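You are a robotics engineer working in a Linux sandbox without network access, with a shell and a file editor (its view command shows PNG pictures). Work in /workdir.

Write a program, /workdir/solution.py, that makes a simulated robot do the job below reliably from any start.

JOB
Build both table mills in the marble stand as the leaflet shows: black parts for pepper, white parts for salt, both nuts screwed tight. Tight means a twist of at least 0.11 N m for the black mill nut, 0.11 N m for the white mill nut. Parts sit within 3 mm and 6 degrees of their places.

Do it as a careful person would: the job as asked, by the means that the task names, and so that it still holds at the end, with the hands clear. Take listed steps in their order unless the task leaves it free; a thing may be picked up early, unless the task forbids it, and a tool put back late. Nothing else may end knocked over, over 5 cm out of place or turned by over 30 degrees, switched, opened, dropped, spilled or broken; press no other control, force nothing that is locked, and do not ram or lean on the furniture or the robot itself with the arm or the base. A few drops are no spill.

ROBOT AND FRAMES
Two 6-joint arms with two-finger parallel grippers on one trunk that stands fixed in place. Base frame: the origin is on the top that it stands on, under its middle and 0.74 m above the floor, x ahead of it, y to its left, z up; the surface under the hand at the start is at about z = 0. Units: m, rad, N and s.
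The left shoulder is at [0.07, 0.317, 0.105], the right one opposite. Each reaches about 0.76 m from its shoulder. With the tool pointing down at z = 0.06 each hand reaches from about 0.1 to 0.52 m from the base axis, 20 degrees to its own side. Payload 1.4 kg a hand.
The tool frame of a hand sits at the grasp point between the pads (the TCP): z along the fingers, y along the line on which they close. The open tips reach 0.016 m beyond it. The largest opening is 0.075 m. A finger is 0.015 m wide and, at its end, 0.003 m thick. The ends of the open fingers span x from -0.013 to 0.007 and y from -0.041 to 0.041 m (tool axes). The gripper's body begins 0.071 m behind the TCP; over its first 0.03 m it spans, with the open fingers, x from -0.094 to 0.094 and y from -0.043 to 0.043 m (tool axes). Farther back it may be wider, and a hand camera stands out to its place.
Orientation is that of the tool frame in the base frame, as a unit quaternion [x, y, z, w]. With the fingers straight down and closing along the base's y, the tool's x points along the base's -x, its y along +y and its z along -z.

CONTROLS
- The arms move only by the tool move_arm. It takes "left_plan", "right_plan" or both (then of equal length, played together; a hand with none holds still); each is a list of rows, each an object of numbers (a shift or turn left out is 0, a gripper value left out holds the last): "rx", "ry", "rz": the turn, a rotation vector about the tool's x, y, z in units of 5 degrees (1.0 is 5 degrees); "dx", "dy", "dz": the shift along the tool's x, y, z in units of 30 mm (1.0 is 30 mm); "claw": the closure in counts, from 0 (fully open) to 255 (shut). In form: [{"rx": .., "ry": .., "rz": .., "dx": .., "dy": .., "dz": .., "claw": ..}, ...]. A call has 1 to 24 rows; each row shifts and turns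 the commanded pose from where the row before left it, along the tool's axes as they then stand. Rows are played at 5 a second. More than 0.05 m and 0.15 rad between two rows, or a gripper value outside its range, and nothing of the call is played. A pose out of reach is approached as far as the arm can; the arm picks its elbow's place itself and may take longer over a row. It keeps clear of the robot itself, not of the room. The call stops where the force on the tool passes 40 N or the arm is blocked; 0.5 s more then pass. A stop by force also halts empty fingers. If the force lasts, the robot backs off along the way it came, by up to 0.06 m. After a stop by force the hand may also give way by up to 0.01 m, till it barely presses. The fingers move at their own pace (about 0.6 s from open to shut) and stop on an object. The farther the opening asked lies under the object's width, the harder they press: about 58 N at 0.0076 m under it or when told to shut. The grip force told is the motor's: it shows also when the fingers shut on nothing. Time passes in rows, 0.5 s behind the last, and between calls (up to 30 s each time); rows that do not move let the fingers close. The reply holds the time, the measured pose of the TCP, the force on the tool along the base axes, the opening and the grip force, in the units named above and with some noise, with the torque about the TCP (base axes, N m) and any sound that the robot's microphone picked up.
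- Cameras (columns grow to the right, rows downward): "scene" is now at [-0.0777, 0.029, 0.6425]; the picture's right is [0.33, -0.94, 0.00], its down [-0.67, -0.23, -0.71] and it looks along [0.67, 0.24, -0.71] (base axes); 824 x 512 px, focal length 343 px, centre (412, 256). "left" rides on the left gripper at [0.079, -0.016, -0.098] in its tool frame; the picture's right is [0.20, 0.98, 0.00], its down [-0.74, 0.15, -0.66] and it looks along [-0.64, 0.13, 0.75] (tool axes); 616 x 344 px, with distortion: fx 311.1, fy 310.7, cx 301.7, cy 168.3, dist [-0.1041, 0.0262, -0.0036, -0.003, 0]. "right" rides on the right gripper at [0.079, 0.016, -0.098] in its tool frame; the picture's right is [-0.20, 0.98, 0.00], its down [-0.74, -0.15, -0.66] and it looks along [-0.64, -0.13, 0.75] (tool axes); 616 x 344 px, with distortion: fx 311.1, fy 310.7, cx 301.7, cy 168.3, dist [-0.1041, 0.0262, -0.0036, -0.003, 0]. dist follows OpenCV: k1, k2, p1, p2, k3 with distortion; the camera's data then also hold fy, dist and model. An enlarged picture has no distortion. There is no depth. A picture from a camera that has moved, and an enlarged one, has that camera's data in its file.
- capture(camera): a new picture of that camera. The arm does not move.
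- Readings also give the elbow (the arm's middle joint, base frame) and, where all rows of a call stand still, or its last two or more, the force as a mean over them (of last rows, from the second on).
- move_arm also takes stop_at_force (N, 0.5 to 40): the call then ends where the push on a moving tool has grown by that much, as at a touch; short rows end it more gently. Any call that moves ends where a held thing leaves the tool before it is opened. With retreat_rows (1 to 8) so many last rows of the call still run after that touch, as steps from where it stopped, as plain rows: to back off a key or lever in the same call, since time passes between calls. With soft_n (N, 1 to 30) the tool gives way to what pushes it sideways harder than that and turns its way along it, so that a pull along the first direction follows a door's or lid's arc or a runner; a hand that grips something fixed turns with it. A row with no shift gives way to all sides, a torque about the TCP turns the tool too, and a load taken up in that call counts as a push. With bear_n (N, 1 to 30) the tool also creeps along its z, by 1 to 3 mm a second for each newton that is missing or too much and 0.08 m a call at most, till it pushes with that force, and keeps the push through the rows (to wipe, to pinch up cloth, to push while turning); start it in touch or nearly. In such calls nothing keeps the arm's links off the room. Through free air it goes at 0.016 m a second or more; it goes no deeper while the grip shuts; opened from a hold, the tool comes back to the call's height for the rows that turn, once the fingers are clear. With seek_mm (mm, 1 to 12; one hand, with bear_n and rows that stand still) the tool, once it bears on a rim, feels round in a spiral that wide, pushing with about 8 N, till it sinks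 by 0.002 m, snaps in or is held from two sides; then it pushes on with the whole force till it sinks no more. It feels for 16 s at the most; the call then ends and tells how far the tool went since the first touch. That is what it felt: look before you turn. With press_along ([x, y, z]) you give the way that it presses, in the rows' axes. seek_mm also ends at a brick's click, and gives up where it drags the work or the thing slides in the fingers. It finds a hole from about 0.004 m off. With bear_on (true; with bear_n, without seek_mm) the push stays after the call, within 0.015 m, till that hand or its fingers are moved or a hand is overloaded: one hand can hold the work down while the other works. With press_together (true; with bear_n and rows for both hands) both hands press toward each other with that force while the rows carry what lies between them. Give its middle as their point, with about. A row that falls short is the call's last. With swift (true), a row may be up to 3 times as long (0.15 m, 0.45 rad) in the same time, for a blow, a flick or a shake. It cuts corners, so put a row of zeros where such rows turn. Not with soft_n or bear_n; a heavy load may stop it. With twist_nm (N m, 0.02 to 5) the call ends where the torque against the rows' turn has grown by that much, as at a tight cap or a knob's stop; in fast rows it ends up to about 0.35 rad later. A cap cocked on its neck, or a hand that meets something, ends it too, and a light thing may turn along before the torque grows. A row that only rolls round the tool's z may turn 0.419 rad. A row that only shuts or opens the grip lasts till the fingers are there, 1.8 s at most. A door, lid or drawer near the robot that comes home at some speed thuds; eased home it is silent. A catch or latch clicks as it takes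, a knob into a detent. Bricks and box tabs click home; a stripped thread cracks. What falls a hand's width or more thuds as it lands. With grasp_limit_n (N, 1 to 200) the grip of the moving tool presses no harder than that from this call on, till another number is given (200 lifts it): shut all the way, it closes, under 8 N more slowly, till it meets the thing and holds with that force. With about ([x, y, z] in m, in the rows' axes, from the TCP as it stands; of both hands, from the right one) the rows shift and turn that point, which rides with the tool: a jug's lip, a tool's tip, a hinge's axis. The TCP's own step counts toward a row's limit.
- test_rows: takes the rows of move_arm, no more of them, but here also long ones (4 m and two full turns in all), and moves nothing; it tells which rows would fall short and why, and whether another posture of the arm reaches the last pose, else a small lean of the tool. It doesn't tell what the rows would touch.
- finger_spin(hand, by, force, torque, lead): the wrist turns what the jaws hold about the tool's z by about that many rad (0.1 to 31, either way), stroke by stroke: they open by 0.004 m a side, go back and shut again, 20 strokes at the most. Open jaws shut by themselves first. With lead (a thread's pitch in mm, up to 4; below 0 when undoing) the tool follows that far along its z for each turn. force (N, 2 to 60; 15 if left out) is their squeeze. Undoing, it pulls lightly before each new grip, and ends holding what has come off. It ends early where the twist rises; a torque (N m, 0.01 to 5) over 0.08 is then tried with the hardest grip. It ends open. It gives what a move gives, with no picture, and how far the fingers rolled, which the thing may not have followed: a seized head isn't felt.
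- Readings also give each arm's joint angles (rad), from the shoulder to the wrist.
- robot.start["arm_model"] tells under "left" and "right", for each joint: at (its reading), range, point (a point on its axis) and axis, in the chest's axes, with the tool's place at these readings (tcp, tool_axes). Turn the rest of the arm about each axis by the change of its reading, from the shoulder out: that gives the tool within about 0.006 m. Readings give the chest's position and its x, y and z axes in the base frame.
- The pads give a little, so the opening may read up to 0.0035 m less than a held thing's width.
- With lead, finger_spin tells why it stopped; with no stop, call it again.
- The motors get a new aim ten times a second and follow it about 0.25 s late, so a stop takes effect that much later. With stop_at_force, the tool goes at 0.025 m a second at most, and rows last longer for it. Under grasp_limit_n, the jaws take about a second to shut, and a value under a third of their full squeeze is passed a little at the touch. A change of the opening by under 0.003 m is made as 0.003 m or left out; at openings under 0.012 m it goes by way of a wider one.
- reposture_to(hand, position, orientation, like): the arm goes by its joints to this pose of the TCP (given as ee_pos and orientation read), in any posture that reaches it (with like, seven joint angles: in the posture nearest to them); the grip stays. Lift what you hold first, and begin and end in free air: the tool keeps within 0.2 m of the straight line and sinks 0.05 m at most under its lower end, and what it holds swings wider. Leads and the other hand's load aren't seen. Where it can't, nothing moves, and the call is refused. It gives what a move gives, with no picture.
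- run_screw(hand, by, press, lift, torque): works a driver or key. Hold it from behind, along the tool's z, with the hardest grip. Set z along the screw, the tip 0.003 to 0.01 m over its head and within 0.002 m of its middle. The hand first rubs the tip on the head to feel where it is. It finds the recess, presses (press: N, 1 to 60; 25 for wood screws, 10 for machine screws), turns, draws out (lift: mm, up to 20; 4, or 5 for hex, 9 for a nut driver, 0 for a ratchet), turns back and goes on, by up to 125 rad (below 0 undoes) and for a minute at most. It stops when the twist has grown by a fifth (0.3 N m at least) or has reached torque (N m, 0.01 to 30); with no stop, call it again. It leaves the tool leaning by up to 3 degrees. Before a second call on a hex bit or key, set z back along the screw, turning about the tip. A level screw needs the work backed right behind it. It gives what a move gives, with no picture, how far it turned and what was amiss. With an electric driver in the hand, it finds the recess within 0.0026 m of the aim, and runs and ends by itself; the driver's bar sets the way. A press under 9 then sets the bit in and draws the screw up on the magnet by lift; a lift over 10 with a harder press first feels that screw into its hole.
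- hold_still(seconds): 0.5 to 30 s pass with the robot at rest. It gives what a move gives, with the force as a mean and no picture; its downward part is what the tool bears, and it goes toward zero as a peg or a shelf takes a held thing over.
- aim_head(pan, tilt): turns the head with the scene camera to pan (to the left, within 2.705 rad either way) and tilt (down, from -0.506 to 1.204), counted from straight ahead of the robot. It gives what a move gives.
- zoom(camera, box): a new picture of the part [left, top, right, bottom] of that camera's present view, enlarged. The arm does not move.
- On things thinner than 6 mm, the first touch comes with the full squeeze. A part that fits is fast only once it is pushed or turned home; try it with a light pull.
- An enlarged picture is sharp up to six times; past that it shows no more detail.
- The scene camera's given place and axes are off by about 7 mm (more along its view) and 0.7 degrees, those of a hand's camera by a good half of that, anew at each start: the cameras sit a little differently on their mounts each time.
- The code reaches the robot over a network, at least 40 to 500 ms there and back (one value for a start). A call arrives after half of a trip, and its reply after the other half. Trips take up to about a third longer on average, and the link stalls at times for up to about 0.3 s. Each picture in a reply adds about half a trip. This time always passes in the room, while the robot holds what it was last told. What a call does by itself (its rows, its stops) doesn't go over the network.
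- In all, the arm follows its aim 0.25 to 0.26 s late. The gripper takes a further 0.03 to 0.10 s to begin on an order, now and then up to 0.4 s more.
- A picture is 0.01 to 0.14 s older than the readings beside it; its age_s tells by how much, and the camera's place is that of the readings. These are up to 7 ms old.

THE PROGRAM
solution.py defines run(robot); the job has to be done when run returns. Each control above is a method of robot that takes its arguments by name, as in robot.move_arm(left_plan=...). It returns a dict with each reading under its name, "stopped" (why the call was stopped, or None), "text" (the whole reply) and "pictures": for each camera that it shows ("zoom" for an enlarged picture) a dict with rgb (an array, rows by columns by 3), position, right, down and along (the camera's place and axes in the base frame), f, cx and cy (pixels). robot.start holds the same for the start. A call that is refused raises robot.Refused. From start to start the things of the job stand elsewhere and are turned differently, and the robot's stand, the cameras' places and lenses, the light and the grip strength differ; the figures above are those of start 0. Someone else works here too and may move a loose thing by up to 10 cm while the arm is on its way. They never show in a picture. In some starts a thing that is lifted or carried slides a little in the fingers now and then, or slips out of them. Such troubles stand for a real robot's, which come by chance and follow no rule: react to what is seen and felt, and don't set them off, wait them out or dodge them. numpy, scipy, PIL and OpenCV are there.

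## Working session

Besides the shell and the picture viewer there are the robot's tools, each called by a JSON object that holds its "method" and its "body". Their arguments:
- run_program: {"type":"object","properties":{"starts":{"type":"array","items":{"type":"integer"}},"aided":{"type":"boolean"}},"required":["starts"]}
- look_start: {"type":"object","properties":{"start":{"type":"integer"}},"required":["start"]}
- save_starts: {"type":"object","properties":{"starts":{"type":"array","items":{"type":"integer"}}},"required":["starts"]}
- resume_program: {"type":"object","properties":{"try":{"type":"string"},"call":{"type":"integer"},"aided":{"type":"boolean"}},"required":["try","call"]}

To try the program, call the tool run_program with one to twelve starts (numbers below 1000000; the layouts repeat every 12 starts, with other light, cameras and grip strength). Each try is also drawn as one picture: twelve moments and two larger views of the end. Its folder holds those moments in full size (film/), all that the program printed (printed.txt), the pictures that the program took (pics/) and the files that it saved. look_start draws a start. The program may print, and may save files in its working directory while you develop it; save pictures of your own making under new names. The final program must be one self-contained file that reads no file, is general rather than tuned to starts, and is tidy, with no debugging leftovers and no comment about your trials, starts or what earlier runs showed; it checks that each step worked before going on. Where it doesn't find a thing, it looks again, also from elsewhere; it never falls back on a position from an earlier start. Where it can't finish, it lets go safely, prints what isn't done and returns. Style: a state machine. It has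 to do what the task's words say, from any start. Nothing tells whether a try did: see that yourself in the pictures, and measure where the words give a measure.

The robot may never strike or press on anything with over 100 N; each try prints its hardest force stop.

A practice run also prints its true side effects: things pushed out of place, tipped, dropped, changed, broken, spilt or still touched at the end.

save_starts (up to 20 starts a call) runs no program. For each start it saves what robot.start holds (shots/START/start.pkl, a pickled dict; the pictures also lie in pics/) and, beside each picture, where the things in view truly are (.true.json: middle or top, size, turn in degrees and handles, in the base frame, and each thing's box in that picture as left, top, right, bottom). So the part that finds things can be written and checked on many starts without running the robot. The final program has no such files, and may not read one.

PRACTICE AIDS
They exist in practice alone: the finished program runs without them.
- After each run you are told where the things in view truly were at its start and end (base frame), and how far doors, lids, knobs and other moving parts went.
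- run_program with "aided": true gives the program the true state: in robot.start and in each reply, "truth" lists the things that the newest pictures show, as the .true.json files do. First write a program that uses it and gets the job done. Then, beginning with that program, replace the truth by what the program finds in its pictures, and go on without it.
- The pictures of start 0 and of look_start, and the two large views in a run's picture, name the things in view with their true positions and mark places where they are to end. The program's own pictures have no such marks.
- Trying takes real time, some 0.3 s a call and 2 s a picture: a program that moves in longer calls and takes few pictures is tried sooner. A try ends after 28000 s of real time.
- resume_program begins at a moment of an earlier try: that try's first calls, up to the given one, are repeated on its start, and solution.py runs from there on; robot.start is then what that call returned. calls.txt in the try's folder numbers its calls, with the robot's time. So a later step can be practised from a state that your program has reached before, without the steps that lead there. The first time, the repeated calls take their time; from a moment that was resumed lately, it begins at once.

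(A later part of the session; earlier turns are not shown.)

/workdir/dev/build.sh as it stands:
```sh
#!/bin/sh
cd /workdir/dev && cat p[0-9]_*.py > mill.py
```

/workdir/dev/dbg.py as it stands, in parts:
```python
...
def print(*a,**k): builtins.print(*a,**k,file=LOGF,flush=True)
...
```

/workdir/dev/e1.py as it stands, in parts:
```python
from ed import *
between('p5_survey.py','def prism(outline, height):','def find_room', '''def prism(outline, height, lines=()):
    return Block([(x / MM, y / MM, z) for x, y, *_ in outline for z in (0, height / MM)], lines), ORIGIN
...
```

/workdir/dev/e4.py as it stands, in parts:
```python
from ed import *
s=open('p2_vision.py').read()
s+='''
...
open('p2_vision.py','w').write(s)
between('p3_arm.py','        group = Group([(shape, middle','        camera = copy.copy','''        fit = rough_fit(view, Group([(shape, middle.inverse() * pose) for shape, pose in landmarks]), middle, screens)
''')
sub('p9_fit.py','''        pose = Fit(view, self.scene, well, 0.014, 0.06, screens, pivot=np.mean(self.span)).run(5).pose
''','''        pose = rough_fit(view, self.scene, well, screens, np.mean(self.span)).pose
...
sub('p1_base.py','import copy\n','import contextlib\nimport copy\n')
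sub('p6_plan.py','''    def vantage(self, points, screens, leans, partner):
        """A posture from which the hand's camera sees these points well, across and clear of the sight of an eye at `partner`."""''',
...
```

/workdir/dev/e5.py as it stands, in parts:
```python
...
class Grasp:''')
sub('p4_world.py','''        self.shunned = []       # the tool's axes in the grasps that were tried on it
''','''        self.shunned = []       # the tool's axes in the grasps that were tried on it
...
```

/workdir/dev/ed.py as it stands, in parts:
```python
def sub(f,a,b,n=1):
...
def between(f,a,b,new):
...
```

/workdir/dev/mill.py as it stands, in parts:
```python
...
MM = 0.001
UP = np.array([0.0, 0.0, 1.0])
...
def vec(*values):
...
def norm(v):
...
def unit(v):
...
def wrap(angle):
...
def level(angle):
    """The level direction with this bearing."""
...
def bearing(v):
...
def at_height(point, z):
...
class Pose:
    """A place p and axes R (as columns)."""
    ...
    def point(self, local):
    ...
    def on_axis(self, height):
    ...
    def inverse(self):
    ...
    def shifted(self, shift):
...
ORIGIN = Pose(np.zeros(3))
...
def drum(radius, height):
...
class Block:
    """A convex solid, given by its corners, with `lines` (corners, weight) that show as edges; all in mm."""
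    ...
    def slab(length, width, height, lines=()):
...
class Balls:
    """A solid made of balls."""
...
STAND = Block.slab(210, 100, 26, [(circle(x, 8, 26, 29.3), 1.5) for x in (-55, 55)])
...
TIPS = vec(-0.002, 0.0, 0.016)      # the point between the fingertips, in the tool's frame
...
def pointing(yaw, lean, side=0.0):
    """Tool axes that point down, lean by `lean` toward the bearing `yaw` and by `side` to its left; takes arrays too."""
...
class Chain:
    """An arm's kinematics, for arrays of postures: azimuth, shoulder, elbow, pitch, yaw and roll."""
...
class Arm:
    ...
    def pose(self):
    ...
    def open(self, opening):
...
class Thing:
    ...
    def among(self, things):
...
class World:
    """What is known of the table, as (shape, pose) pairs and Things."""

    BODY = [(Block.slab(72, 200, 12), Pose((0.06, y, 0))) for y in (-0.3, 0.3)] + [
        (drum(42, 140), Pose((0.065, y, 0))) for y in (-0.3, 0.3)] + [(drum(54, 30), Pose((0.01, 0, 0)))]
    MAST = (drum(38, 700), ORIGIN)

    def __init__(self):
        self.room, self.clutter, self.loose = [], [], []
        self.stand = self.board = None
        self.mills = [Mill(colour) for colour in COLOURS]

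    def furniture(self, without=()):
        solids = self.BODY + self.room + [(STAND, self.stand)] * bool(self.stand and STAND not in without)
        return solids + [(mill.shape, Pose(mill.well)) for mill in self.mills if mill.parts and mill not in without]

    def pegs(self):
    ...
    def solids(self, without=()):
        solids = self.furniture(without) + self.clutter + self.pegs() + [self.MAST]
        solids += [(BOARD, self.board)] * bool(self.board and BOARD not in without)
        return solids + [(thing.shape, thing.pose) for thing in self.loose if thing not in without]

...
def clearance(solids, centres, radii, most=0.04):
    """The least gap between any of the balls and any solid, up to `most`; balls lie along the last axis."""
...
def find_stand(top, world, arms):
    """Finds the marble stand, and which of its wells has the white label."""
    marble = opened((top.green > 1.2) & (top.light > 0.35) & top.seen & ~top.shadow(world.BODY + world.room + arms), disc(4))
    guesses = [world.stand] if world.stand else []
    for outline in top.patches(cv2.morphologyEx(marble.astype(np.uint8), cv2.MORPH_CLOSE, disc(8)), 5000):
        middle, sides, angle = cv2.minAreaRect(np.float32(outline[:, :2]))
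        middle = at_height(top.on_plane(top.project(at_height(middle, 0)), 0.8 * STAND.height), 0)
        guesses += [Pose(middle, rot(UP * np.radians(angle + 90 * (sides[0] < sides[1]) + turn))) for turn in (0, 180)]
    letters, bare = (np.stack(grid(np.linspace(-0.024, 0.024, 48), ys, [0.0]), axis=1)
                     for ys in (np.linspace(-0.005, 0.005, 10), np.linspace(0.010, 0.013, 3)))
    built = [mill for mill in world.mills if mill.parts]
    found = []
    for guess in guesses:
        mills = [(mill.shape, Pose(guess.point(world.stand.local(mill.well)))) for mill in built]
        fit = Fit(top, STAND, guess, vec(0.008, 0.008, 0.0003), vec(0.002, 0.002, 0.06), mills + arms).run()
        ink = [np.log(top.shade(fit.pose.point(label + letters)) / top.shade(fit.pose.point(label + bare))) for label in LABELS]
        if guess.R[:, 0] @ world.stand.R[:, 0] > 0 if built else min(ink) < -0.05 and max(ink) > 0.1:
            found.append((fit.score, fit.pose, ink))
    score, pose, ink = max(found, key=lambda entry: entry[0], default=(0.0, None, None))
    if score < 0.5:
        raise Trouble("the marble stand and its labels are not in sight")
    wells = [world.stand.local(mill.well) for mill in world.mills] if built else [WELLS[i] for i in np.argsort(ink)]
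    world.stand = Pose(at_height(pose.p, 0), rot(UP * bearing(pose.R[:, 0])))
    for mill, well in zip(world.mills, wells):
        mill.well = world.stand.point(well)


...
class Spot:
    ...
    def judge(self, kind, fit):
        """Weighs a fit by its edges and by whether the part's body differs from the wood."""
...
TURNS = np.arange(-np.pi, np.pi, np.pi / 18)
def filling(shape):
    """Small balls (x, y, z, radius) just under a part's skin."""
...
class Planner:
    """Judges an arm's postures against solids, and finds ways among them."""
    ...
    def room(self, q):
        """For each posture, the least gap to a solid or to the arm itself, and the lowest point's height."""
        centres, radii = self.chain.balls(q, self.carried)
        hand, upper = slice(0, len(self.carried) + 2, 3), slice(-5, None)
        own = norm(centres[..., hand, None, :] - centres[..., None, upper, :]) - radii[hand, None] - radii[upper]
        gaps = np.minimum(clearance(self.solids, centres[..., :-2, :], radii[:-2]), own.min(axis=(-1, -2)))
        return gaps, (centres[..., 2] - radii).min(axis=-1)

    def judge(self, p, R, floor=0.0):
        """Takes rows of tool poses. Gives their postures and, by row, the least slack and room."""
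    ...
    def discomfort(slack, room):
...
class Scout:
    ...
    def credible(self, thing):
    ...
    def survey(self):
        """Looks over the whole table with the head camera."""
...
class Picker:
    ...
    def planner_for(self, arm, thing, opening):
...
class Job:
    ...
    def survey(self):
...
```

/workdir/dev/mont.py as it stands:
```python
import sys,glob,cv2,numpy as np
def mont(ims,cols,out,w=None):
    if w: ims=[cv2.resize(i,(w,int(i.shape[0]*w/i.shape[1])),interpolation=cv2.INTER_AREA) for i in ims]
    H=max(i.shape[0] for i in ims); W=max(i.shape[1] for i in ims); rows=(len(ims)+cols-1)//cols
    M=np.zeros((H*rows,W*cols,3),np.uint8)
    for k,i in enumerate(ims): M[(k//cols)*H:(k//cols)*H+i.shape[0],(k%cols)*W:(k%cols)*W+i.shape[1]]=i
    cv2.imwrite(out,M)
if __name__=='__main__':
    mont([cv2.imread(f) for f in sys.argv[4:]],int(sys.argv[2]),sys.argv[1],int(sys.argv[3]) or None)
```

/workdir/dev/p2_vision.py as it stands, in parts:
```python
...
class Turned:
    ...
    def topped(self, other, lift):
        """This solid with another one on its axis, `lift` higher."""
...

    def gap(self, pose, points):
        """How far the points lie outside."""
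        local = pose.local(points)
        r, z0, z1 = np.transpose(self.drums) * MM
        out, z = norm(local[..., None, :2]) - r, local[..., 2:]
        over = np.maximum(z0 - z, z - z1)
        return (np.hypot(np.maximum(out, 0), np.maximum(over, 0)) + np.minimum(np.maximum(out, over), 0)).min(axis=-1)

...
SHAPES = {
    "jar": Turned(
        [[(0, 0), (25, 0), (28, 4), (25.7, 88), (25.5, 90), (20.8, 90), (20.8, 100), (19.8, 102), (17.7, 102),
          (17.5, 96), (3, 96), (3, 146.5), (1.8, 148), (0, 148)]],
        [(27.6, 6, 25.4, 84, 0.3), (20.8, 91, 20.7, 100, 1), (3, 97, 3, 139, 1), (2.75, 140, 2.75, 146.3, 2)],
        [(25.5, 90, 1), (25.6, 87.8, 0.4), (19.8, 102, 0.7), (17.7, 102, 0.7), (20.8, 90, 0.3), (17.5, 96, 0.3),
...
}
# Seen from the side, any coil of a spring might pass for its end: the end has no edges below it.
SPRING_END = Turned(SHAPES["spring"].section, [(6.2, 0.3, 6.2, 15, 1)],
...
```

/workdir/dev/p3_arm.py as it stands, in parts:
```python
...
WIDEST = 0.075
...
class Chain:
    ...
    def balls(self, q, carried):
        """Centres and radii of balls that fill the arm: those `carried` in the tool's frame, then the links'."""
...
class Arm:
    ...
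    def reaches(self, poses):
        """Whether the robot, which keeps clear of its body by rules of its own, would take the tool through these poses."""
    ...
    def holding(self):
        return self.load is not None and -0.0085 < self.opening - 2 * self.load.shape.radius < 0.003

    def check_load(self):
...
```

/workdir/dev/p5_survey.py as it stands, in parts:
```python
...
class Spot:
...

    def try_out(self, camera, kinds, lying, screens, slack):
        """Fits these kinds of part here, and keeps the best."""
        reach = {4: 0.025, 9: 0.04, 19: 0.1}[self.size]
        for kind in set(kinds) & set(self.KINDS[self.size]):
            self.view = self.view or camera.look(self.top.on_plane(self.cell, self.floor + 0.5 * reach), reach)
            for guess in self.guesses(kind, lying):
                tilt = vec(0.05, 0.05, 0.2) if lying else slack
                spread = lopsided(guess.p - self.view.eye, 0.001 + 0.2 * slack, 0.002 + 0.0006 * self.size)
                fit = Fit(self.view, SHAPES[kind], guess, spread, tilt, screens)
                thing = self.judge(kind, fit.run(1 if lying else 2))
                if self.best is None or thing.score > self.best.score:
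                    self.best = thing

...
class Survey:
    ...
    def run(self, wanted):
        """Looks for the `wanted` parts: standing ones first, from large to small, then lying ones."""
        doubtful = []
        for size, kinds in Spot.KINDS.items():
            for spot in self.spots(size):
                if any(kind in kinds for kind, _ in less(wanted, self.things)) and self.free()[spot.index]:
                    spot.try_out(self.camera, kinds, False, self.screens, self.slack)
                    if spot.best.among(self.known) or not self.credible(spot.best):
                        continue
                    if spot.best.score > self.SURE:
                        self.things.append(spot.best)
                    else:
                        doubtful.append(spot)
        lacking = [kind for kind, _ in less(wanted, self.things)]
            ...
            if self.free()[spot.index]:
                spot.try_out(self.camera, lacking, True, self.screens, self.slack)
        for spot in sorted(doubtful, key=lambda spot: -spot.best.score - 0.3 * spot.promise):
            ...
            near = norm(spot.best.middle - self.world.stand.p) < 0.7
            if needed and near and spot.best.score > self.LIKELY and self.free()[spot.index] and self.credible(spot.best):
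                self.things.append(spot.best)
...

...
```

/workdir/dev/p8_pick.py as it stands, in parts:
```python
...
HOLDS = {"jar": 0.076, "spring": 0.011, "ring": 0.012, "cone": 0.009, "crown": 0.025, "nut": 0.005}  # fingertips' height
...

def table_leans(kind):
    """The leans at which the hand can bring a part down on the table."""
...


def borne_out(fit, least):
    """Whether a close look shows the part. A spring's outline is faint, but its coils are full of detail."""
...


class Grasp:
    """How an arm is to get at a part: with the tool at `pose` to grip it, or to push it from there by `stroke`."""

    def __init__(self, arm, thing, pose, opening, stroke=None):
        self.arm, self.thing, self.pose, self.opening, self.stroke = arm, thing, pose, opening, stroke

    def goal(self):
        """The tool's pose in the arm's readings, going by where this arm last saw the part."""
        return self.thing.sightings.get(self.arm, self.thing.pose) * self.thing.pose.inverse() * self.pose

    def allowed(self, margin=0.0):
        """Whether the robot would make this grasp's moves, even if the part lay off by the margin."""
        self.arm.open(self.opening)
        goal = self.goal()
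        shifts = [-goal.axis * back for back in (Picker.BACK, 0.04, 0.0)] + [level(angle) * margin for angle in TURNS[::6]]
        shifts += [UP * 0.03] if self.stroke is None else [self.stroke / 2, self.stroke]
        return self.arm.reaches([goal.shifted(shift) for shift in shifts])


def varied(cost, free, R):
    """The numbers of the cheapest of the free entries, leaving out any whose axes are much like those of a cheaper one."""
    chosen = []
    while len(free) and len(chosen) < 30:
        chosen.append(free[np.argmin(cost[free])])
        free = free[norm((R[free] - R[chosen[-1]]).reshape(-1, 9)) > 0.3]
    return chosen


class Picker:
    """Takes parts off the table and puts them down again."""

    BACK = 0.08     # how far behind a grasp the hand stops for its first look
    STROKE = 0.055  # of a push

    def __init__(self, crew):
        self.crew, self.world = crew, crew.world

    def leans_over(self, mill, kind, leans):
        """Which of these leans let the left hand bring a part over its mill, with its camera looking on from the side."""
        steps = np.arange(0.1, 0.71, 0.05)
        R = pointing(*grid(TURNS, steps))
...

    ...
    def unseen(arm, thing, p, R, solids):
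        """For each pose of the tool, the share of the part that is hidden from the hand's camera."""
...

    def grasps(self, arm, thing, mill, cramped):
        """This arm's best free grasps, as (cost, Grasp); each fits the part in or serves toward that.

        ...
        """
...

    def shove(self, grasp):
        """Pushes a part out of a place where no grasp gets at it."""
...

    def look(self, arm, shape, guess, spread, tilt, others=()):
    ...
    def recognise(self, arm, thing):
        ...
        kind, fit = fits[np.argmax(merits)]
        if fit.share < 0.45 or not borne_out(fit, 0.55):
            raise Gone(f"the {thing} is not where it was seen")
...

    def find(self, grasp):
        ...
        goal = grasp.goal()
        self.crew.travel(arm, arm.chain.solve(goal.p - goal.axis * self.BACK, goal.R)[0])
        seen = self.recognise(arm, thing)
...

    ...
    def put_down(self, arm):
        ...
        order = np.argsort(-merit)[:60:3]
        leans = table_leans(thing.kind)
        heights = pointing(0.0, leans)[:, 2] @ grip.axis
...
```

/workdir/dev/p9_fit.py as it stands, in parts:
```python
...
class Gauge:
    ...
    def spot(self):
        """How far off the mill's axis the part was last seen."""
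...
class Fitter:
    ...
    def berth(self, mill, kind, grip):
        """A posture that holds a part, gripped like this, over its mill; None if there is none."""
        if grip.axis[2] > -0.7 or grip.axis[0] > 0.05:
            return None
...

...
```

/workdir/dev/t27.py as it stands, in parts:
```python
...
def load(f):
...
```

```bash
cd /workdir/dev; cat ed.py; python - <<'E'
from ed import *
sub('p4_world.py','''    BODY = [(Block.slab(72, 200, 12), Pose((0.06, y, 0))) for y in (-0.3, 0.3)] + [
        (drum(42, 140), Pose((0.065, y, 0))) for y in (-0.3, 0.3)] + [(drum(54, 30), Pose((0.01, 0, 0)))]
    MAST = (drum(38, 700), ORIGIN)
''','''    FEET = [(Block.slab(72, 200, 12), Pose((0.06, y, 0))) for y in (-0.3, 0.3)] + [(drum(54, 30), Pose((0.01, 0, 0)))]
    TURRETS = [(drum(42, 140), Pose((0.065, y, 0))) for y in (-0.3, 0.3)]
    MAST = (drum(38, 700), ORIGIN)
    # The robot keeps its hands out of these, which lie over its arms' plates.
    KEEP_OUT = [(Balls(np.linspace(-0.072, 0.072, 9)[:, None] * vec(0, 1, 0), np.full(9, 0.039)), Pose((0.06, y, 0.041)))
                for y in (-0.3, 0.3)]
''')
sub('p4_world.py','''    def furniture(self, without=()):
        solids = self.BODY + self.room + [(STAND, self.stand)] * bool(self.stand and STAND not in without)
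        return solids + [(mill.shape, Pose(mill.well)) for mill in self.mills if mill.parts and mill not in without]
''','''    def fixtures(self, without=()):
        solids = self.FEET + self.room + [(STAND, self.stand)] * bool(self.stand and STAND not in without)
        return solids + [(mill.shape, Pose(mill.well)) for mill in self.mills if mill.parts and mill not in without]

    def furniture(self):
        """What stands fixed and may hide things."""
        return self.TURRETS + self.fixtures()
''')
sub('p4_world.py','''        solids = self.furniture(without) + self.clutter + self.pegs() + [self.MAST]
''','''        """What a hand has to keep clear of."""
        solids = self.fixtures(without) + self.clutter + self.pegs() + self.KEEP_OUT + [self.MAST]
''')
sub('p5_survey.py','world.BODY + world.room + arms','world.FEET + world.TURRETS + world.room + arms')
sub('p6_plan.py','''        hand, upper = slice(0, len(self.carried) + 2, 3), slice(-5, None)
        own = norm(centres[..., hand, None, :] - centres[..., None, upper, :]) - radii[hand, None] - radii[upper]
        gaps = np.minimum(clearance(self.solids, centres[..., :-2, :], radii[:-2]), own.min(axis=(-1, -2)))
''','''        hand, shoulder = slice(len(self.carried) + 2), centres[..., -1:, :]
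        off, upper_arm = centres[..., hand, :] - shoulder, unit(centres[..., -2:-1, :] - shoulder)
        along = np.clip(np.sum(off * upper_arm, axis=-1), 0, Chain.UPPER)
        own = np.minimum(norm(off) - 0.045, norm(off - along[..., None] * upper_arm) - 0.03) - radii[hand]
        gaps = np.minimum(clearance(self.solids, centres[..., :-2, :], radii[:-2]), own.min(axis=-1))
''')
E
grep -n "BODY\|furniture(" p*.py; sh build.sh
cat > t34.py <<'E'
import pickle,numpy as np,mill,time
from mill import *
np.set_printoptions(precision=3,suppress=True,linewidth=170)
D=pickle.load(open('/tmp/self.pkl','rb'))
j=pickle.load(open('/workdir/runs/027_start2/snap/1029.pkl','rb')); w=j.world; arm=j.crew.left
G=[Planner(arm,World.FEET+World.KEEP_OUT+[World.MAST],d['op'],None).room(d['q'][d['first']-1][None])[0][0] for d in D if d['first']]
print(np.percentile(G,[1,5,25,50,75,95,99]))
G=[Planner(arm,World.FEET+World.KEEP_OUT+[World.MAST],d['op'],None).room(d['q'][0][None])[0][0] for d in D if d['first']==0]
print('refused at first',np.percentile(G,[1,5,25,50,75,95,99]))
t=w.loose[0]
for op in (.038,.046):
    pl,_=j.picker.planner_for(arm,t,op)
    rng=np.random.default_rng(0)
    yaw,lean,side=rng.uniform((-np.pi,-.8,-.6),(np.pi,.9,.6),(30000,3)).T
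    R=pointing(yaw,lean,side); tips=t.pose.on_axis(.005); lower=.005-op/2*np.abs(np.sin(side)); p=tips+UP*np.maximum(.003-lower,0)[:,None]-R@TIPS
    for name,ways in (('final',[p]),('back',[p-R[...,2]*b for b in np.linspace(0,.08,5)]),('up',[p-R[...,2]*b for b in np.linspace(0,.08,5)]+[p+UP*.03])):
        q,s,room=pl.judge(np.stack(ways,1),R[:,None])
        print(op,name,(s>.04).sum(),(room>-.003).sum(),(room>.003).sum())
        for sel in (np.abs(side)<.25,np.abs(side)<.4,np.abs(side)<.6):
            i=np.nonzero(sel)[0]; i=i[np.argsort(-room[i])[:2]]
            print(np.c_[yaw,lean,side,s,room][i].tolist().__repr__()[:0],np.c_[yaw,lean,side,s,room][i].ravel())
E
python t34.py
```

```text
def sub(f,a,b,n=1):
    f='/workdir/dev/'+f; s=open(f).read(); assert s.count(a)>=1,(f,a); open(f,'w').write(s.replace(a,b) if n==0 else s.replace(a,b,n))
def between(f,a,b,new):
    f='/workdir/dev/'+f; s=open(f).read(); i=s.index(a); j=s.index(b,i) if b else len(s); open(f,'w').write(s[:i]+new+s[j:])
p4_world.py:96:    def furniture(self):
p4_world.py:111:        solids = self.furniture() + [(PLATES, ORIGIN)] + [(BOARD, self.board)] * bool(self.board)
p5_survey.py:226:        self.screens = world.furniture() + screens
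p7_scout.py:35:        cells = cells[world.within_reach(cells) & (clearance(world.furniture() + [world.MAST], cells[:, None], 0.0) > 0.004)]
p7_scout.py:67:            hidden = np.any([shape.hides(pose, cells, eyes[i]) for shape, pose in self.world.furniture()], axis=0)
p8_pick.py:177:        screens = arm.fingers() + [(shape, pose.shifted(middle - thing.middle)) for shape, pose in self.world.furniture()]
[-0.019 -0.016 -0.011 -0.008 -0.005 -0.001  0.003]
refused at first [-0.048 -0.031 -0.028 -0.022 -0.011  0.001  0.011]
0.038 final 17420 694 76
 [-0.103 -0.198 -0.239  0.401  0.002 -0.064 -0.179 -0.243  0.403  0.   ]
 [-0.001 -0.172 -0.386  0.355  0.005  0.02  -0.087 -0.375  0.369  0.004]
 [-0.381  0.02  -0.567  0.261  0.008  0.283 -0.183 -0.54   0.314  0.008]
0.038 back 6308 95 1
 [-0.103 -0.198 -0.239  0.076  0.002 -0.064 -0.179 -0.243  0.077  0.   ]
 [ 0.02  -0.087 -0.375  0.044  0.004  1.172 -0.122  0.381  0.052  0.002]
 [ 0.02  -0.087 -0.375  0.044  0.004  1.172 -0.122  0.381  0.052  0.002]
0.038 up 6308 79 0
 [-0.064 -0.179 -0.243  0.077 -0.    -0.103 -0.198 -0.239  0.076 -0.   ]
 [ 1.172 -0.122  0.381  0.052  0.002  1.24  -0.111  0.389  0.046  0.002]
 [ 1.172 -0.122  0.381  0.052  0.002  1.24  -0.111  0.389  0.046  0.002]
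0.046 final 17420 452 42
 [-0.103 -0.198 -0.239  0.397  0.001 -0.064 -0.179 -0.243  0.399  0.001]
 [-0.001 -0.172 -0.386  0.348  0.005  0.105 -0.213 -0.399  0.344  0.003]
 [ 0.283 -0.183 -0.54   0.304  0.008 -0.063 -0.081 -0.52   0.295  0.006]
0.046 back 5939 33 0
 [-0.103 -0.198 -0.239  0.072  0.001 -0.064 -0.179 -0.243  0.073  0.001]
 [-0.103 -0.198 -0.239  0.072  0.001  0.145 -0.193 -0.365  0.04   0.001]
 [-0.103 -0.198 -0.239  0.072  0.001  0.145 -0.193 -0.365  0.04   0.001]
0.046 up 5939 28 0
 [-0.06  -0.209 -0.224  0.077 -0.001 -0.064 -0.179 -0.243  0.073 -0.002]
 [ 0.145 -0.193 -0.365  0.04   0.001  1.061 -0.184  0.377  0.047 -0.   ]
 [ 0.145 -0.193 -0.365  0.04   0.001  1.061 -0.184  0.377  0.047 -0.   ]
```

```bash
cd /workdir/dev; cat t20.py; cat emu.py | head -60
```

```text
from hc import *
from mont import mont
import time
run,snap,n,t=sys.argv[1],int(sys.argv[2]),int(sys.argv[3]),at_height(eval(sys.argv[4]),0)
job=pickle.load(open(f'../runs/{run}/snap/{snap}.pkl','rb')); w=job.world; cam=Head(run,n,job.crew.head.error)
oj=Spot.judge; LOG=[]
def j(self,kind,fit):
    th=oj(self,kind,fit)
    if norm((th.middle-t)[:2])<.06: LOG.append((th.score,f"{kind} {fit.score:.2f} sh{fit.share:.2f} ax{fit.pose.axis} {th.middle*1000}",fit))
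    return th
Spot.judge=j; t0=time.time()
top=TopView(cam,3); s=Survey(cam,top,w,[a.body(.85) for a in job.crew.arms],.01,lambda t:True)
print([(z,round(float(sp.promise),2),(top.on_plane(sp.cell)-t)[:2]*1000) for z in(19,9,4) for sp in s.spots(z) if norm(top.on_plane(sp.cell)-t)<.08])
r=s.run(w.wanted()); LOG.sort(key=lambda e:-e[0]); print([(str(x),round(float(x.score),2),x.middle*1000) for x in r],time.time()-t0)
LOG.sort(key=lambda e:-e[2].score)
for a,b,_ in LOG[:5]: print(round(float(a),2),b)
im2=np.dstack([top.foreign*255,top.foreign*255,~s.free()*160]).astype(np.uint8); ims=[cv2.getRectSubPix(im2,(300,300),tuple(map(float,top.project(t))))]
for _,_,f in LOG[:2]:
    im=f.view.rgb[...,::-1].astype(np.uint8).copy()
    for p in f.view.project(f.edges(f.pose)[0]): cv2.circle(im,tuple(int(round(v)) for v in p),1,(0,255,0))
    ims.append(cv2.getRectSubPix(im,(300,300),tuple(map(float,f.view.project(f.pose.on_axis(f.shape.height/2))))))
mont(ims,3,'/tmp/a.png',None)
from vt import *
import functools
@functools.lru_cache(2)
def mosaic(s):
    R=[rec(f'013_start{s}',n) for n in range(18,54)]
    M=np.vstack([np.hstack([R[j*6+i]['pic']['rgb'] for i in range(6)]) for j in range(6)])
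    return M,rec(f'013_start{s}',8)['pic'],[rec(f'013_start{s}',n) for n in range(9,18)]
def truth(s):
    T={}
    for n in range(8,18):
        for o in rec(f'013_start{s}',n)['truth']: T[o['name'],tuple(o['centre'])]=o
    import lay
    for o in lay.layout(s%12): T[o['name'],tuple(o['centre'])]=o
    return list(T.values())
class Rob:
    class Refused(Exception): pass
    def __init__(o,s):
        o.s=s; o.M,o.P,o.T=mosaic(s); o.n=0
        o.start=dict(pickle.load(open(f'/workdir/shots/{s%12}/start.pkl','rb'))); o.start.update(rec(f'013_start{s}',8)['state']); o.start['pictures']=dict(o.start['pictures'],scene=o.P)
        for h,n in(('left',3),('right',7)):
            r=rec(f'013_start{s}',n); o.start['pictures'][h]=dict(o.start['pictures'][h],**{k:r['pic'][k] for k in('position','right','down','along')})
    def aim_head(o,**k): return {}
    def capture(o,camera): return {'pictures':{camera:o.start['pictures'][camera]}}
    def zoom(o,camera,box):
        o.n+=1
        for t in o.T:
            if np.abs(np.array(t['box'])-box).max()<1: return {'pictures':{'zoom':t['pic']}}
        l,t,r,b=np.round(np.array(box)*6).astype(int); k=824*6/(r-l)
        P=dict(o.P,rgb=cv2.resize(o.M[t:b,l:r],(824,512),interpolation=cv2.INTER_AREA),f=o.P['f']*k,cx=(o.P['cx']-l/6)*k,cy=(o.P['cy']-t/6)*k)
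        return {'pictures':{'zoom':P}}
if __name__=='__main__':
    for n in (9,10,18,19,25): r=rec('013_start12',n); print(r['box'],{k:v for k,v in r['pic'].items() if k in('f','cx','cy')})
    print({k:v for k,v in rec('013_start12',8)['pic'].items() if k in('f','cx','cy')})
    ims=[]
    for s in (12,15,18,19,20,21):
        h=HeadCamera(Link(Rob(s)),'scene')
        for nm in('spring','ring','cone','nut'):
            L=[o for o in truth(s) if nm in o['name'].split()[-1]][:3 if nm=='nut' else 2]
            for o in (L+L)[:3 if nm=='nut' else 2]:
                v=h.look(o['centre'],.01); u=np.clip(v.project(o['centre']).astype(int),70,v.size.astype(int)-70)
                ims.append(cv2.resize((255*(v.rgb[u[1]-70:u[1]+70,u[0]-70:u[0]+70,::-1]/255)**.75).astype(np.uint8),None,fx=1.5,fy=1.5,interpolation=cv2.INTER_CUBIC))
    mont(ims,9,'/tmp/a.png')
```

```bash
cd /workdir/dev; cat hc.py; ls ../runs/027_start0/snap | sort -n | tr '\n' ' '; sed -n 183,216p ../runs/027_start0/calls.txt | awk '{printf "%s:%s ",$1,substr($4,1,4)}'
```

```text
"""offline hand-camera survey from recorded tiles"""
import sys,pickle,re,numpy as np,cv2,mill
from mill import *
from pics import picfiles
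from rep import picture
np.set_printoptions(precision=1,suppress=True,linewidth=170)
class Tiles:
    def __init__(o,pics):
        o.P=pics; o.n=0; V=[View(p) for p in pics]; o.k=round(len(pics)**.5); k=o.k
        o.M=np.vstack([np.hstack([pics[i*k+j]['rgb'] for i in range(k)]) for j in range(k)])
        o.whole=View(dict(pics[0],rgb=pics[0]['rgb'],f=pics[0]['f']/k,cx=pics[0]['cx']/k,cy=pics[0]['cy']/k))
    def nominal(o,p): return p
    look=Camera.look
    def enlarge(o,pixel,times):
        o.n+=1; half=o.whole.size/(2*np.clip(times,1,6)); m=np.clip(pixel,half,o.whole.size-half); l,t=(m-half)*o.k; z=np.clip(times,1,6)/o.k; p=o.P[0]
        A=np.float32([[z,0,-l*z+(z-1)/2],[0,z,-t*z+(z-1)/2]])
        return View(dict(p,rgb=cv2.warpAffine(o.M,A,tuple(o.whole.size.astype(int)),flags=cv2.INTER_CUBIC),f=p['f']*z,cx=(p['cx']-l)*z,cy=(p['cy']-t)*z))
def setup(run,snap,n,name='left'):
    P=picfiles(run); job=pickle.load(open(f'../runs/{run}/snap/{snap}.pkl','rb')); cam=Tiles([picture(P[n+k]) for k in range(4)])
    arm=getattr(job.crew,name); c=arm.camera
    R=cam.whole.axes.T@(c.whole.axes@c.first_pose.R); p=cam.whole.eye-R@c.place
    job.crew.link.readings.update({name+'_ee_pos':p,name+'_orientation':Rotation.from_matrix(R).as_quat(),name+'_gripper_width':.075})
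    return job,arm,cam
class Head(Tiles):
    """recorded head survey: 9 tiles from call n on, then that survey's zooms where they match"""
    def __init__(o,run,n,error):
        P=picfiles(run); Tiles.__init__(o,[picture(P[n+k]) for k in range(9)]); o.error=error; o.Z=[]; k=n+9
        while k in P: o.Z.append(picture(P[k])); k+=1
    nominal=HeadCamera.nominal
    def enlarge(o,pixel,times):
        v=Tiles.enlarge(o,pixel,times)
        for z in o.Z:
            if abs(z['f']/v.f-1)<.1 and norm((View(z).centre-(v.size-1)/2)/z['f']-(v.centre-(v.size-1)/2)/v.f)*v.f<25: v=View(z)
        v.eye,v.axes=o.error.local(v.eye),v.axes@o.error.R; return v
40.pkl 86.pkl 128.pkl 173.pkl 214.pkl 228.pkl 269.pkl 284.pkl 320.pkl 336.pkl 371.pkl 399.pkl 428.pkl 722.pkl 758.pkl 799.pkl 824.pkl 858.pkl 873.pkl 908.pkl 922.pkl 183:zoom 184:zoom 185:move 186:move 187:move 188:zoom 189:zoom 190:zoom 191:zoom 192:zoom 193:zoom 194:zoom 195:zoom 196:zoom 197:zoom 198:zoom 199:zoom 200:zoom 201:zoom 202:zoom 203:zoom 204:zoom 205:zoom 206:zoom 207:zoom 208:zoom 209:zoom 210:zoom 211:zoom 212:zoom 213:zoom 214:zoom 215:zoom 216:move 
```

```bash
cd /workdir/dev; python t20.py 027_start0 214 188 "(.44,.15)"; cp /tmp/a.png /tmp/b.png; python pics.py 027_start0 3 460 197-213
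```

```text
[(19, 1.4, array([ 19.5, -20.5])), (9, 1.46, array([61.5, 24.5]))]
[('steel crown', 0.81, array([475.5,  13.4,  25. ])), ('steel crown', 0.76, array([467.7,  97.2,  25. ])), ('steel crown', 0.78, array([467.1,  97.2,  25. ])), ('black cone', 0.88, array([282.4, 471.2,  10. ])), ('white nut', 0.8, array([484. , 215.5,   8.5])), ('black nut', 0.84, array([477.6, 513.2,   8.5])), ('white cone', 0.87, array([424.1, 441.5,  10. ])), ('white ring', 0.94, array([580.2, 470.4,  12. ])), ('black ring', 0.91, array([353.2, 467.6,  12. ])), ('steel spring', 0.81, array([491.8, 375.3,   8. ])), ('steel spring', 0.74, array([138.6, 457.5,   8. ]))] 7.655415773391724
0.78 crown 0.78 sh1.00 ax[-0. -0.  1.] [467.1  97.2  25. ]
0.76 crown 0.76 sh1.00 ax[-0. -0.  1.] [467.7  97.2  25. ]
0.71 crown 0.71 sh1.00 ax[-0. -0.  1.] [468.4  97.3  25. ]
0.51 crown 0.56 sh1.00 ax[-0. -0. -1.] [445.4 142.5  25. ]
0.47 crown 0.52 sh1.00 ax[-0. -0. -1.] [419.7 109.7  25. ]
```

View /tmp/b.png

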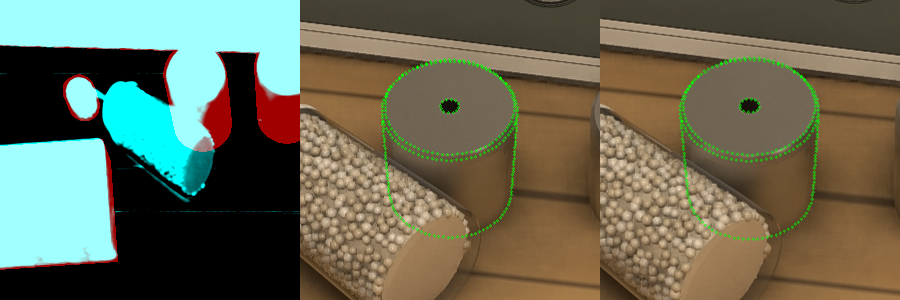

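```bash
cd /workdir/runs; for d in 01[4-9]* 02[0-7]*; do f=$d/log.txt; [ -f $f ] || f=$d/printed.txt; grep -n -B14 -E "left the tool|lost its hold" $f | grep -E "PICK|left the tool|lost its|FIT|DELIVER| G " | sed 's/  */ /g' | cut -c1-130 | tail -9 | sed "s/^/$d /"; done | grep -v " G " | head -70; grep -c "" /dev/null
```

```text
014_start0 202-[763 t743 cpu174] PICK left steel spring [524.84 242.45 8. ] lean 0.5
014_start0 204-[768 t762 cpu175] PICK left steel spring [522.58 245.29 6.5 ] lying lean 0.35
014_start0 211: stop 783 stopped in row 4 (left hand): the held thing left the tool; the comman [-2.6 0.3 0. ] [-0.01 -0.02 0. ]
014_start0 212:pick: the left arm stopped in row 4 (left hand): the held thing left the tool
018_start1 229-[679 t567 cpu98] PICK left white cone [295.1 239.1 10. ] lean 0.55
018_start1 236:pick: the left arm stopped in row 4 (left hand): the held thing left the tool
018_start5 135-[384 t459 cpu48] PICK left white cone [292.5 437.3 10. ] lean 0.35
018_start5 141:pick: the left arm stopped in row 4 (left hand): the held thing left the tool
020_start6 70-[201 t186 cpu29] PICK left steel spring [239.6 95.3 17. ] lean 0.35
020_start6 76-[213 t201 cpu30] DELIVER
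020_start6 78:deliver: the left arm stopped in row 6 (left hand): the held thing left the tool
020_start6 215-[604 t610 cpu88] PICK right steel crown [ 497.6 -296.3 25. ] lean 0.3
020_start6 221-[616 t623 cpu89] DELIVER
020_start6 223:deliver: the right arm stopped in row 10 (right hand): the held thing left the tool
021_start7 167-[512 t538 cpu78] PICK left steel spring [ 142.8 -196.7 8. ] lean 0.6
021_start7 174-[526 t558 cpu79] DELIVER
021_start7 177:deliver: the left arm stopped in row 7 (left hand): the held thing left the tool
021_start7 497-[1403 t1766 cpu182] PICK left white nut [532.3 309. 8.5] lean 0.35
021_start7 503-[1416 t1784 cpu183] DELIVER
021_start7 505:deliver: the left arm stopped in row 1 (left hand): the held thing left the tool
027_start0 32-[131 t119 cpu27] PICK left white jar [336.8 74. 74. ] lean 0.53 side 0.0 open 0.075
027_start0 38-[144 t134 cpu28] DELIVER
027_start0 40:deliver: the left arm stopped in row 9 (left hand): the held thing left the tool
027_start1 211-[620 t578 cpu120] PICK left steel crown [333.5 37.1 25. ] lean 0.36 side 0.0 open 0.074
027_start1 219-[637 t594 cpu121] DELIVER
027_start1 222:deliver: the left arm stopped in row 14 (left hand): the held thing left the tool
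027_start6 299-[801 t904 cpu131] PICK left black nut [138.9 237.8 8.5] lean -0.27 side 0.06 open 0.038
027_start6 306-[816 t919 cpu131] DELIVER
027_start6 308:deliver: the left arm stopped in row 7 (left hand): the held thing left the tool
0
```

```bash
cd /workdir/dev; mkdir -p bak6; cp p*.py bak6/; python - <<'E'
from ed import *
# shapes
sub('p2_vision.py','''    def gap(self, pose, points):
        """How far the points lie outside."""
        local = pose.local(points)
        r, z0, z1''','''    def width_at(self, height):
        return 2 * MM * min(self.drums, key=lambda drum: max(drum[1] - height / MM, height / MM - drum[2]))[0]

    def gap(self, pose, points):
        """How far the points lie outside."""
        local = pose.local(points)
        r, z0, z1''')
sub('p3_arm.py','''        return self.load is not None and -0.0085 < self.opening - 2 * self.load.shape.radius < 0.003
''','''        width = self.load.shape.width_at(self.first_grip.local(TIPS)[2])
        return max(width - 0.0085, 0.0015) < self.opening < width + 0.003
''')
between('p8_pick.py','def table_leans','def borne_out','''def table_leans(kind, hold):
    """The leans at which the hand can stand a part on the table that it holds at this height of it."""
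    return np.arange(-0.5, 0.62 + 7.5 * (hold if kind == "jar" else SHAPES[kind].height / 2), 0.05)


def holds_on(thing):
    """The stretches of a part's height where the fingertips may take it; a fallen jar has its body and its shaft."""
    height = thing.shape.height
    if thing.lying:
        return [(0.03, 0.078), (0.122, 0.138)] if thing.kind == "jar" else [(height / 2,) * 2]
    return [(HOLDS[thing.kind] if thing.upright else height - HOLDS["nut" if height < 0.03 else thing.kind],) * 2]


''')
between('p8_pick.py','class Grasp:','    def leans_over','''class Grasp:
    """How an arm is to get at a part: with the tool at `pose` to grip it, or to push it from there by `stroke`.

    The hand takes its first look from `back` behind that pose.
    """

    def __init__(self, arm, thing, pose, opening, back, stroke=None):
        self.arm, self.thing, self.pose, self.opening, self.back, self.stroke = arm, thing, pose, opening, back, stroke

    def goal(self):
        """The tool's pose in the arm's readings, going by where this arm last saw the part."""
        return self.thing.sightings.get(self.arm, self.thing.pose) * self.thing.pose.inverse() * self.pose

    def allowed(self, margin=0.0):
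        """Whether the robot would make this grasp's moves, even if the part lay off by the margin."""
        self.arm.open(self.opening)
        goal = self.goal()
        shifts = [-goal.axis * self.back * t for t in (1, 0.5, 0)] + [level(angle) * margin for angle in TURNS[::6]]
        shifts += [UP * 0.03] if self.stroke is None else [self.stroke / 2, self.stroke]
        return self.arm.reaches([goal.shifted(shift) for shift in shifts])


class Picker:
    """Takes parts off the table and puts them down again."""

    STROKE = 0.055  # of a push

    def __init__(self, crew):
        self.crew, self.world = crew, crew.world

    def explore(self, rate, low, high, count):
        """Rates random points of a box, then more around the cheapest; gives the best free ones that differ in the tool's axes.

        `rate` takes an array for each of the box's sides, and gives arrays: cost, whether free, the tool's axes, and more.
        """
        points = self.crew.chance.uniform(low, high, (count, len(low)))
        ratings = rate(*points.T)
        for spread in (0.05, 0.02):
            seeds = points[np.argsort(ratings[0])[:25]].repeat(12, axis=0)
            more = np.clip(self.crew.chance.normal(seeds, spread * np.subtract(high, low)), low, high)
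            points, ratings = np.vstack([points, more]), [np.concatenate(pair) for pair in zip(ratings, rate(*more.T))]
        cost, free, R, *rest = ratings
        free, chosen = np.nonzero(free)[0], []
        while len(free) and len(chosen) < 30:
            best = free[np.argmin(cost[free])]
            chosen.append([values[best] for values in (cost, R, *rest)])
            free = free[norm((R[free] - R[best]).reshape(-1, 9)) > 0.2]
        return chosen

''')
between('p8_pick.py','    def grasps(','    def shove(','''    def grasps(self, arm, thing, mill, holds, cramped):
        """This arm's best free grasps, as (cost, Grasp); each fits the part in or serves toward that.

        For a `cramped` place, the fingers open less, the hand may lean any way and it comes nearer for its first look.
        """
        shape, kind, axis = thing.shape, thing.kind, thing.pose.axis
        width, tall = shape.width_at(holds[0]), kind == "jar" and thing.upright
        opening, back = min(width + (0.012 if cramped else 0.02), WIDEST), 0.055 if cramped and not tall else 0.08
        planner, floor = self.planner_for(arm, thing, opening)
        by_shaft = width < shape.radius
        planner.solids += [(JAR_BODY, thing.pose)] * by_shaft

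        def rate(yaw, lean, side, hold):
            R = pointing(bearing(axis) + np.pi * (yaw > 0) if thing.lying else yaw, lean, side)
            depth = np.clip((shape.radius - 0.001 - 0.008 * np.abs(np.sin(lean))) / np.cos(lean), 0, 0.012) * thing.lying
            tips = thing.pose.p + axis * hold[:, None] + R[..., 2] * depth[:, None]
            if thing.upright:
                cost = np.abs(lean - 0.35) + 1.5 * ~(self.leans_over(mill, kind, lean) & (arm is self.crew.left))
            else:
                up = -np.einsum("nij,i->nj", R, axis)
                wanted = np.arctan2(up[:, 0], up[:, 2])[:, None] + np.pi * np.arange(1 + shape.reversible)
                cost = vec(*(3 * np.abs(wrap(row[:, None] - table_leans(kind, height))).min() for row, height in zip(wanted, hold)))
                cost += 0.6 * (thing.lying & shape.reversible & (lean < 0)) + by_shaft
            lower_tip = tips[:, 2] - floor - opening / 2 * np.abs(np.sin(side))
            p = tips + UP * np.maximum(0.003 * cramped - lower_tip, 0)[:, None] - R @ TIPS
            ways = [p - R[..., 2] * back * t for t in np.linspace(0, 1, 5)] + [p + UP * 0.03]
            q, slack, room = planner.judge(np.stack(ways, axis=1), R[:, None], floor)
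            cost += planner.discomfort(slack, room) + 0.25 * np.abs(q[:, 0, 5]) + 3 * np.abs(side) + 0.5 * cramped
            cost += sum(1.5 * np.exp(-norm((R - other).reshape(-1, 9)) ** 2) for other in thing.shunned)
            free = room > -0.003
            cost[free] += 2 * sum(self.unseen(arm, thing, ways[k][free], R[free], planner.solids) for k in (0, 4))
            return cost, free, R, p

        least = 0.5 if tall else -0.8 if cramped else 0.1 if thing.upright else -0.5
        most, tilt = (0.8, 0.5 * (not tall)) if cramped else (0.65, 0.0)
        found = self.explore(rate, (-np.pi, least, -tilt, holds[0]), (np.pi, most, tilt, holds[1]), 2400 if cramped else 400)
        return [(cost, Grasp(arm, thing, Pose(p, R), opening, back)) for cost, R, p in found]

    def push_offs(self, arm, thing):
        """This arm's best pushes with shut fingers that get a part more into the open, as (cost, Grasp)."""
        planner, floor = self.planner_for(arm, thing, 0.0)
        ways, body = np.array([level(angle) for angle in TURNS[::2]]), thing.pose.point(filling(thing.shape)[:, :3])
        path = body + (ways[:, None] * np.linspace(0, self.STROKE, 6)[:, None])[:, :, None]
        space = clearance(planner.solids, path, 0.003, most=0.06)
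        useful = (space.min(axis=1) > min(space[0, 0], 0.002) - 0.001) & (space[:, -1] > min(space[0, 0] + 0.008, 0.05))
        centre = thing.pose.on_axis(min(thing.shape.height / 2, 0.045))
        home = centre - self.crew.left.chain.base

        def rate(number, yaw, lean, side, gap, aside):
            number = number.astype(int) % len(ways)
            way, R = ways[number], pointing(yaw, lean, side)
            gap = gap + ((centre - body) @ way.T).max(axis=0)
            p = at_height(centre, floor + 0.006) - way * gap[:, None] + np.cross(UP, way) * aside[:, None] * thing.shape.radius - R @ TIPS
            stations = [p - R[..., 2] * back for back in (0.06, 0.04, 0.02)] + [p + way * self.STROKE * t for t in (0, 0.3, 0.7, 1)]
            q, slack, room = planner.judge(np.stack(stations, axis=1), R[:, None], floor)
            on_part = clearance([(thing.shape, thing.pose)], *planner.chain.balls(q[:, :4], planner.carried)).min(axis=1)
            free = (room > -0.003) & (on_part > 0) & useful[number]
            cost = planner.discomfort(slack, room) - 40 * space[number, -1] + 2 * np.abs(aside) + 10 * ~free
            cost += 4 * way @ unit(home) * (norm(home) - 0.33)
            cost[free] += 4 * self.unseen(arm, thing, stations[0][free], R[free], planner.solids)
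            return cost, free, R, p, way

        found = self.explore(rate, (0, -np.pi, -0.65, -0.45, 0.011, -0.4), (len(ways), np.pi, 0.65, 0.45, 0.023, 0.4), 4000)
        return [(cost, Grasp(arm, thing, Pose(p, R), 0.03, 0.06, way * self.STROKE)) for cost, R, p, way in found]

    def choose(self, things, mill):
        """The grasp of one of these parts that promises the least trouble; if none is free, a push; else None."""
        pairs = list(itertools.product(self.crew.arms, things))
        for offers in ((self.grasps(arm, thing, mill, holds, cramped)
                        for arm, thing in pairs for holds in holds_on(thing) for cramped in (False, True)),
                       (self.push_offs(arm, thing) for arm, thing in pairs)):
            offers = sorted(itertools.chain(*offers), key=lambda offer: offer[0] + offer[1].thing.tries - offer[1].thing.score)
            for margin, (_, grasp) in itertools.product((0.007, 0.002), offers[:50]):
                if grasp.allowed(margin):
                    return grasp
        return None

''')
sub('p8_pick.py','goal.axis * self.BACK','goal.axis * grasp.back')
sub('p8_pick.py','leans = table_leans(thing.kind)','leans = table_leans(thing.kind, grip.local(TIPS)[2])')
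sub('p8_pick.py','if fit.share < 0.45 or','if fit.share < (0.3 if kind == "jar" else 0.45) or')
sub('p2_vision.py','# Seen from the side, any coil','JAR_BODY = drum(28, 90).topped(drum(21, 12), 0.09)\n# Seen from the side, any coil')
sub('p9_fit.py','''        if grip.axis[2] > -0.7 or grip.axis[0] > 0.05:''','''        if grip.axis[2] > -0.7 or grip.axis[0] > 0.05 or abs(grip.local(TIPS)[2] - HOLDS[kind]) > 0.015:''')
# survey: duplicates
sub('p5_survey.py','''    def try_out(self, camera, kinds, lying, screens, slack):
        """Fits these kinds of part here, and keeps the best."""
''','''    def try_out(self, survey, kinds, lying):
        """Fits these kinds of part here, and keeps the best that is new to the survey."""
        camera, screens, slack = survey.camera, survey.screens, survey.slack
''')
sub('p5_survey.py','''                if self.best is None or thing.score > self.best.score:
''','''                thing.score *= not thing.among(survey.things + survey.known) and survey.credible(thing)
                if self.best is None or thing.score > self.best.score:
''')
sub('p5_survey.py','''                    spot.try_out(self.camera, kinds, False, self.screens, self.slack)
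                    if spot.best.among(self.known) or not self.credible(spot.best):
                        continue
''','''                    spot.try_out(self, kinds, False)
''')
sub('p5_survey.py','spot.try_out(self.camera, lacking, True, self.screens, self.slack)','spot.try_out(self, lacking, True)')
sub('p5_survey.py',' and self.free()[spot.index] and self.credible(spot.best):',' and self.free()[spot.index] and not spot.best.among(self.things):')
E
sh build.sh; python t20.py 027_start0 214 188 "(.44,.15)"; cat t8.py
```

```text
[(19, 1.4, array([ 19.5, -20.5])), (9, 1.46, array([61.5, 24.5]))]
[('steel crown', 0.81, array([475.5,  13.4,  25. ])), ('steel crown', 0.76, array([467.7,  97.2,  25. ])), ('black cone', 0.88, array([282.4, 471.2,  10. ])), ('white nut', 0.8, array([484. , 215.5,   8.5])), ('black nut', 0.84, array([477.6, 513.2,   8.5])), ('white cone', 0.87, array([424.1, 441.5,  10. ])), ('white ring', 0.94, array([580.2, 470.4,  12. ])), ('black ring', 0.91, array([353.2, 467.6,  12. ])), ('steel spring', 0.81, array([491.8, 375.3,   8. ])), ('steel spring', 0.74, array([138.6, 457.5,   8. ]))] 8.531997203826904
0.78 crown 0.78 sh1.00 ax[-0. -0.  1.] [467.1  97.2  25. ]
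0.76 crown 0.76 sh1.00 ax[-0. -0.  1.] [467.7  97.2  25. ]
0.71 crown 0.71 sh1.00 ax[-0. -0.  1.] [468.4  97.3  25. ]
0.56 jar 0.61 sh1.00 ax[ 0.6  0.8 -0. ] [440.5 152.7  28. ]
0.53 jar 0.58 sh1.00 ax[-0.9 -0.5  0. ] [458.9 167.6  28. ]
from emu import *
import sys
from dbg import kc
for s in map(int,sys.argv[1:]):
    t0=time.time(); r=Rob(s); L=Link(r); h=HeadCamera(L); w=World(); top=TopView(h,3)
    arms=[Arm(L,'left',1),Arm(L,'right',-1)]; B=[a.body(.85) for a in arms]
    w.room=find_room(top); find_stand(top,w,B)
    sv=Survey(h,top,w,B,.01,lambda t:True)
    w.board=find_board(top,h,sv.hidden)
    T=sv.run(w.wanted()); w.clutter=sv.clutter([])
    st=[o for o in truth(s) if 'marble' in o['name']][0]
    print(s,'stand',(w.stand.p[:2]-st['centre'][:2])*1000,'board',w.board and w.board.p,round(time.time()-t0,1),'lack',less(w.wanted(),T))
    tr=[o for o in truth(s) if kc(o)]; txt=[]
    for t in T:
        o=min(tr,key=lambda o:norm(t.middle-o['centre'])); d=norm(t.middle-o['centre'])*1000
        ok=kc(o)==(t.kind,t.colour) and d<15 and abs(np.degrees(np.arccos(t.pose.axis[2]))-o['tilt'])<20
        txt.append(f"{t.kind[:2]}{t.colour[0]}{t.score:.2f}"+('' if ok else f'<<BAD {t.middle} {t.pose.axis} {d:.0f}>>'))
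    print('    ',' '.join(txt))
```

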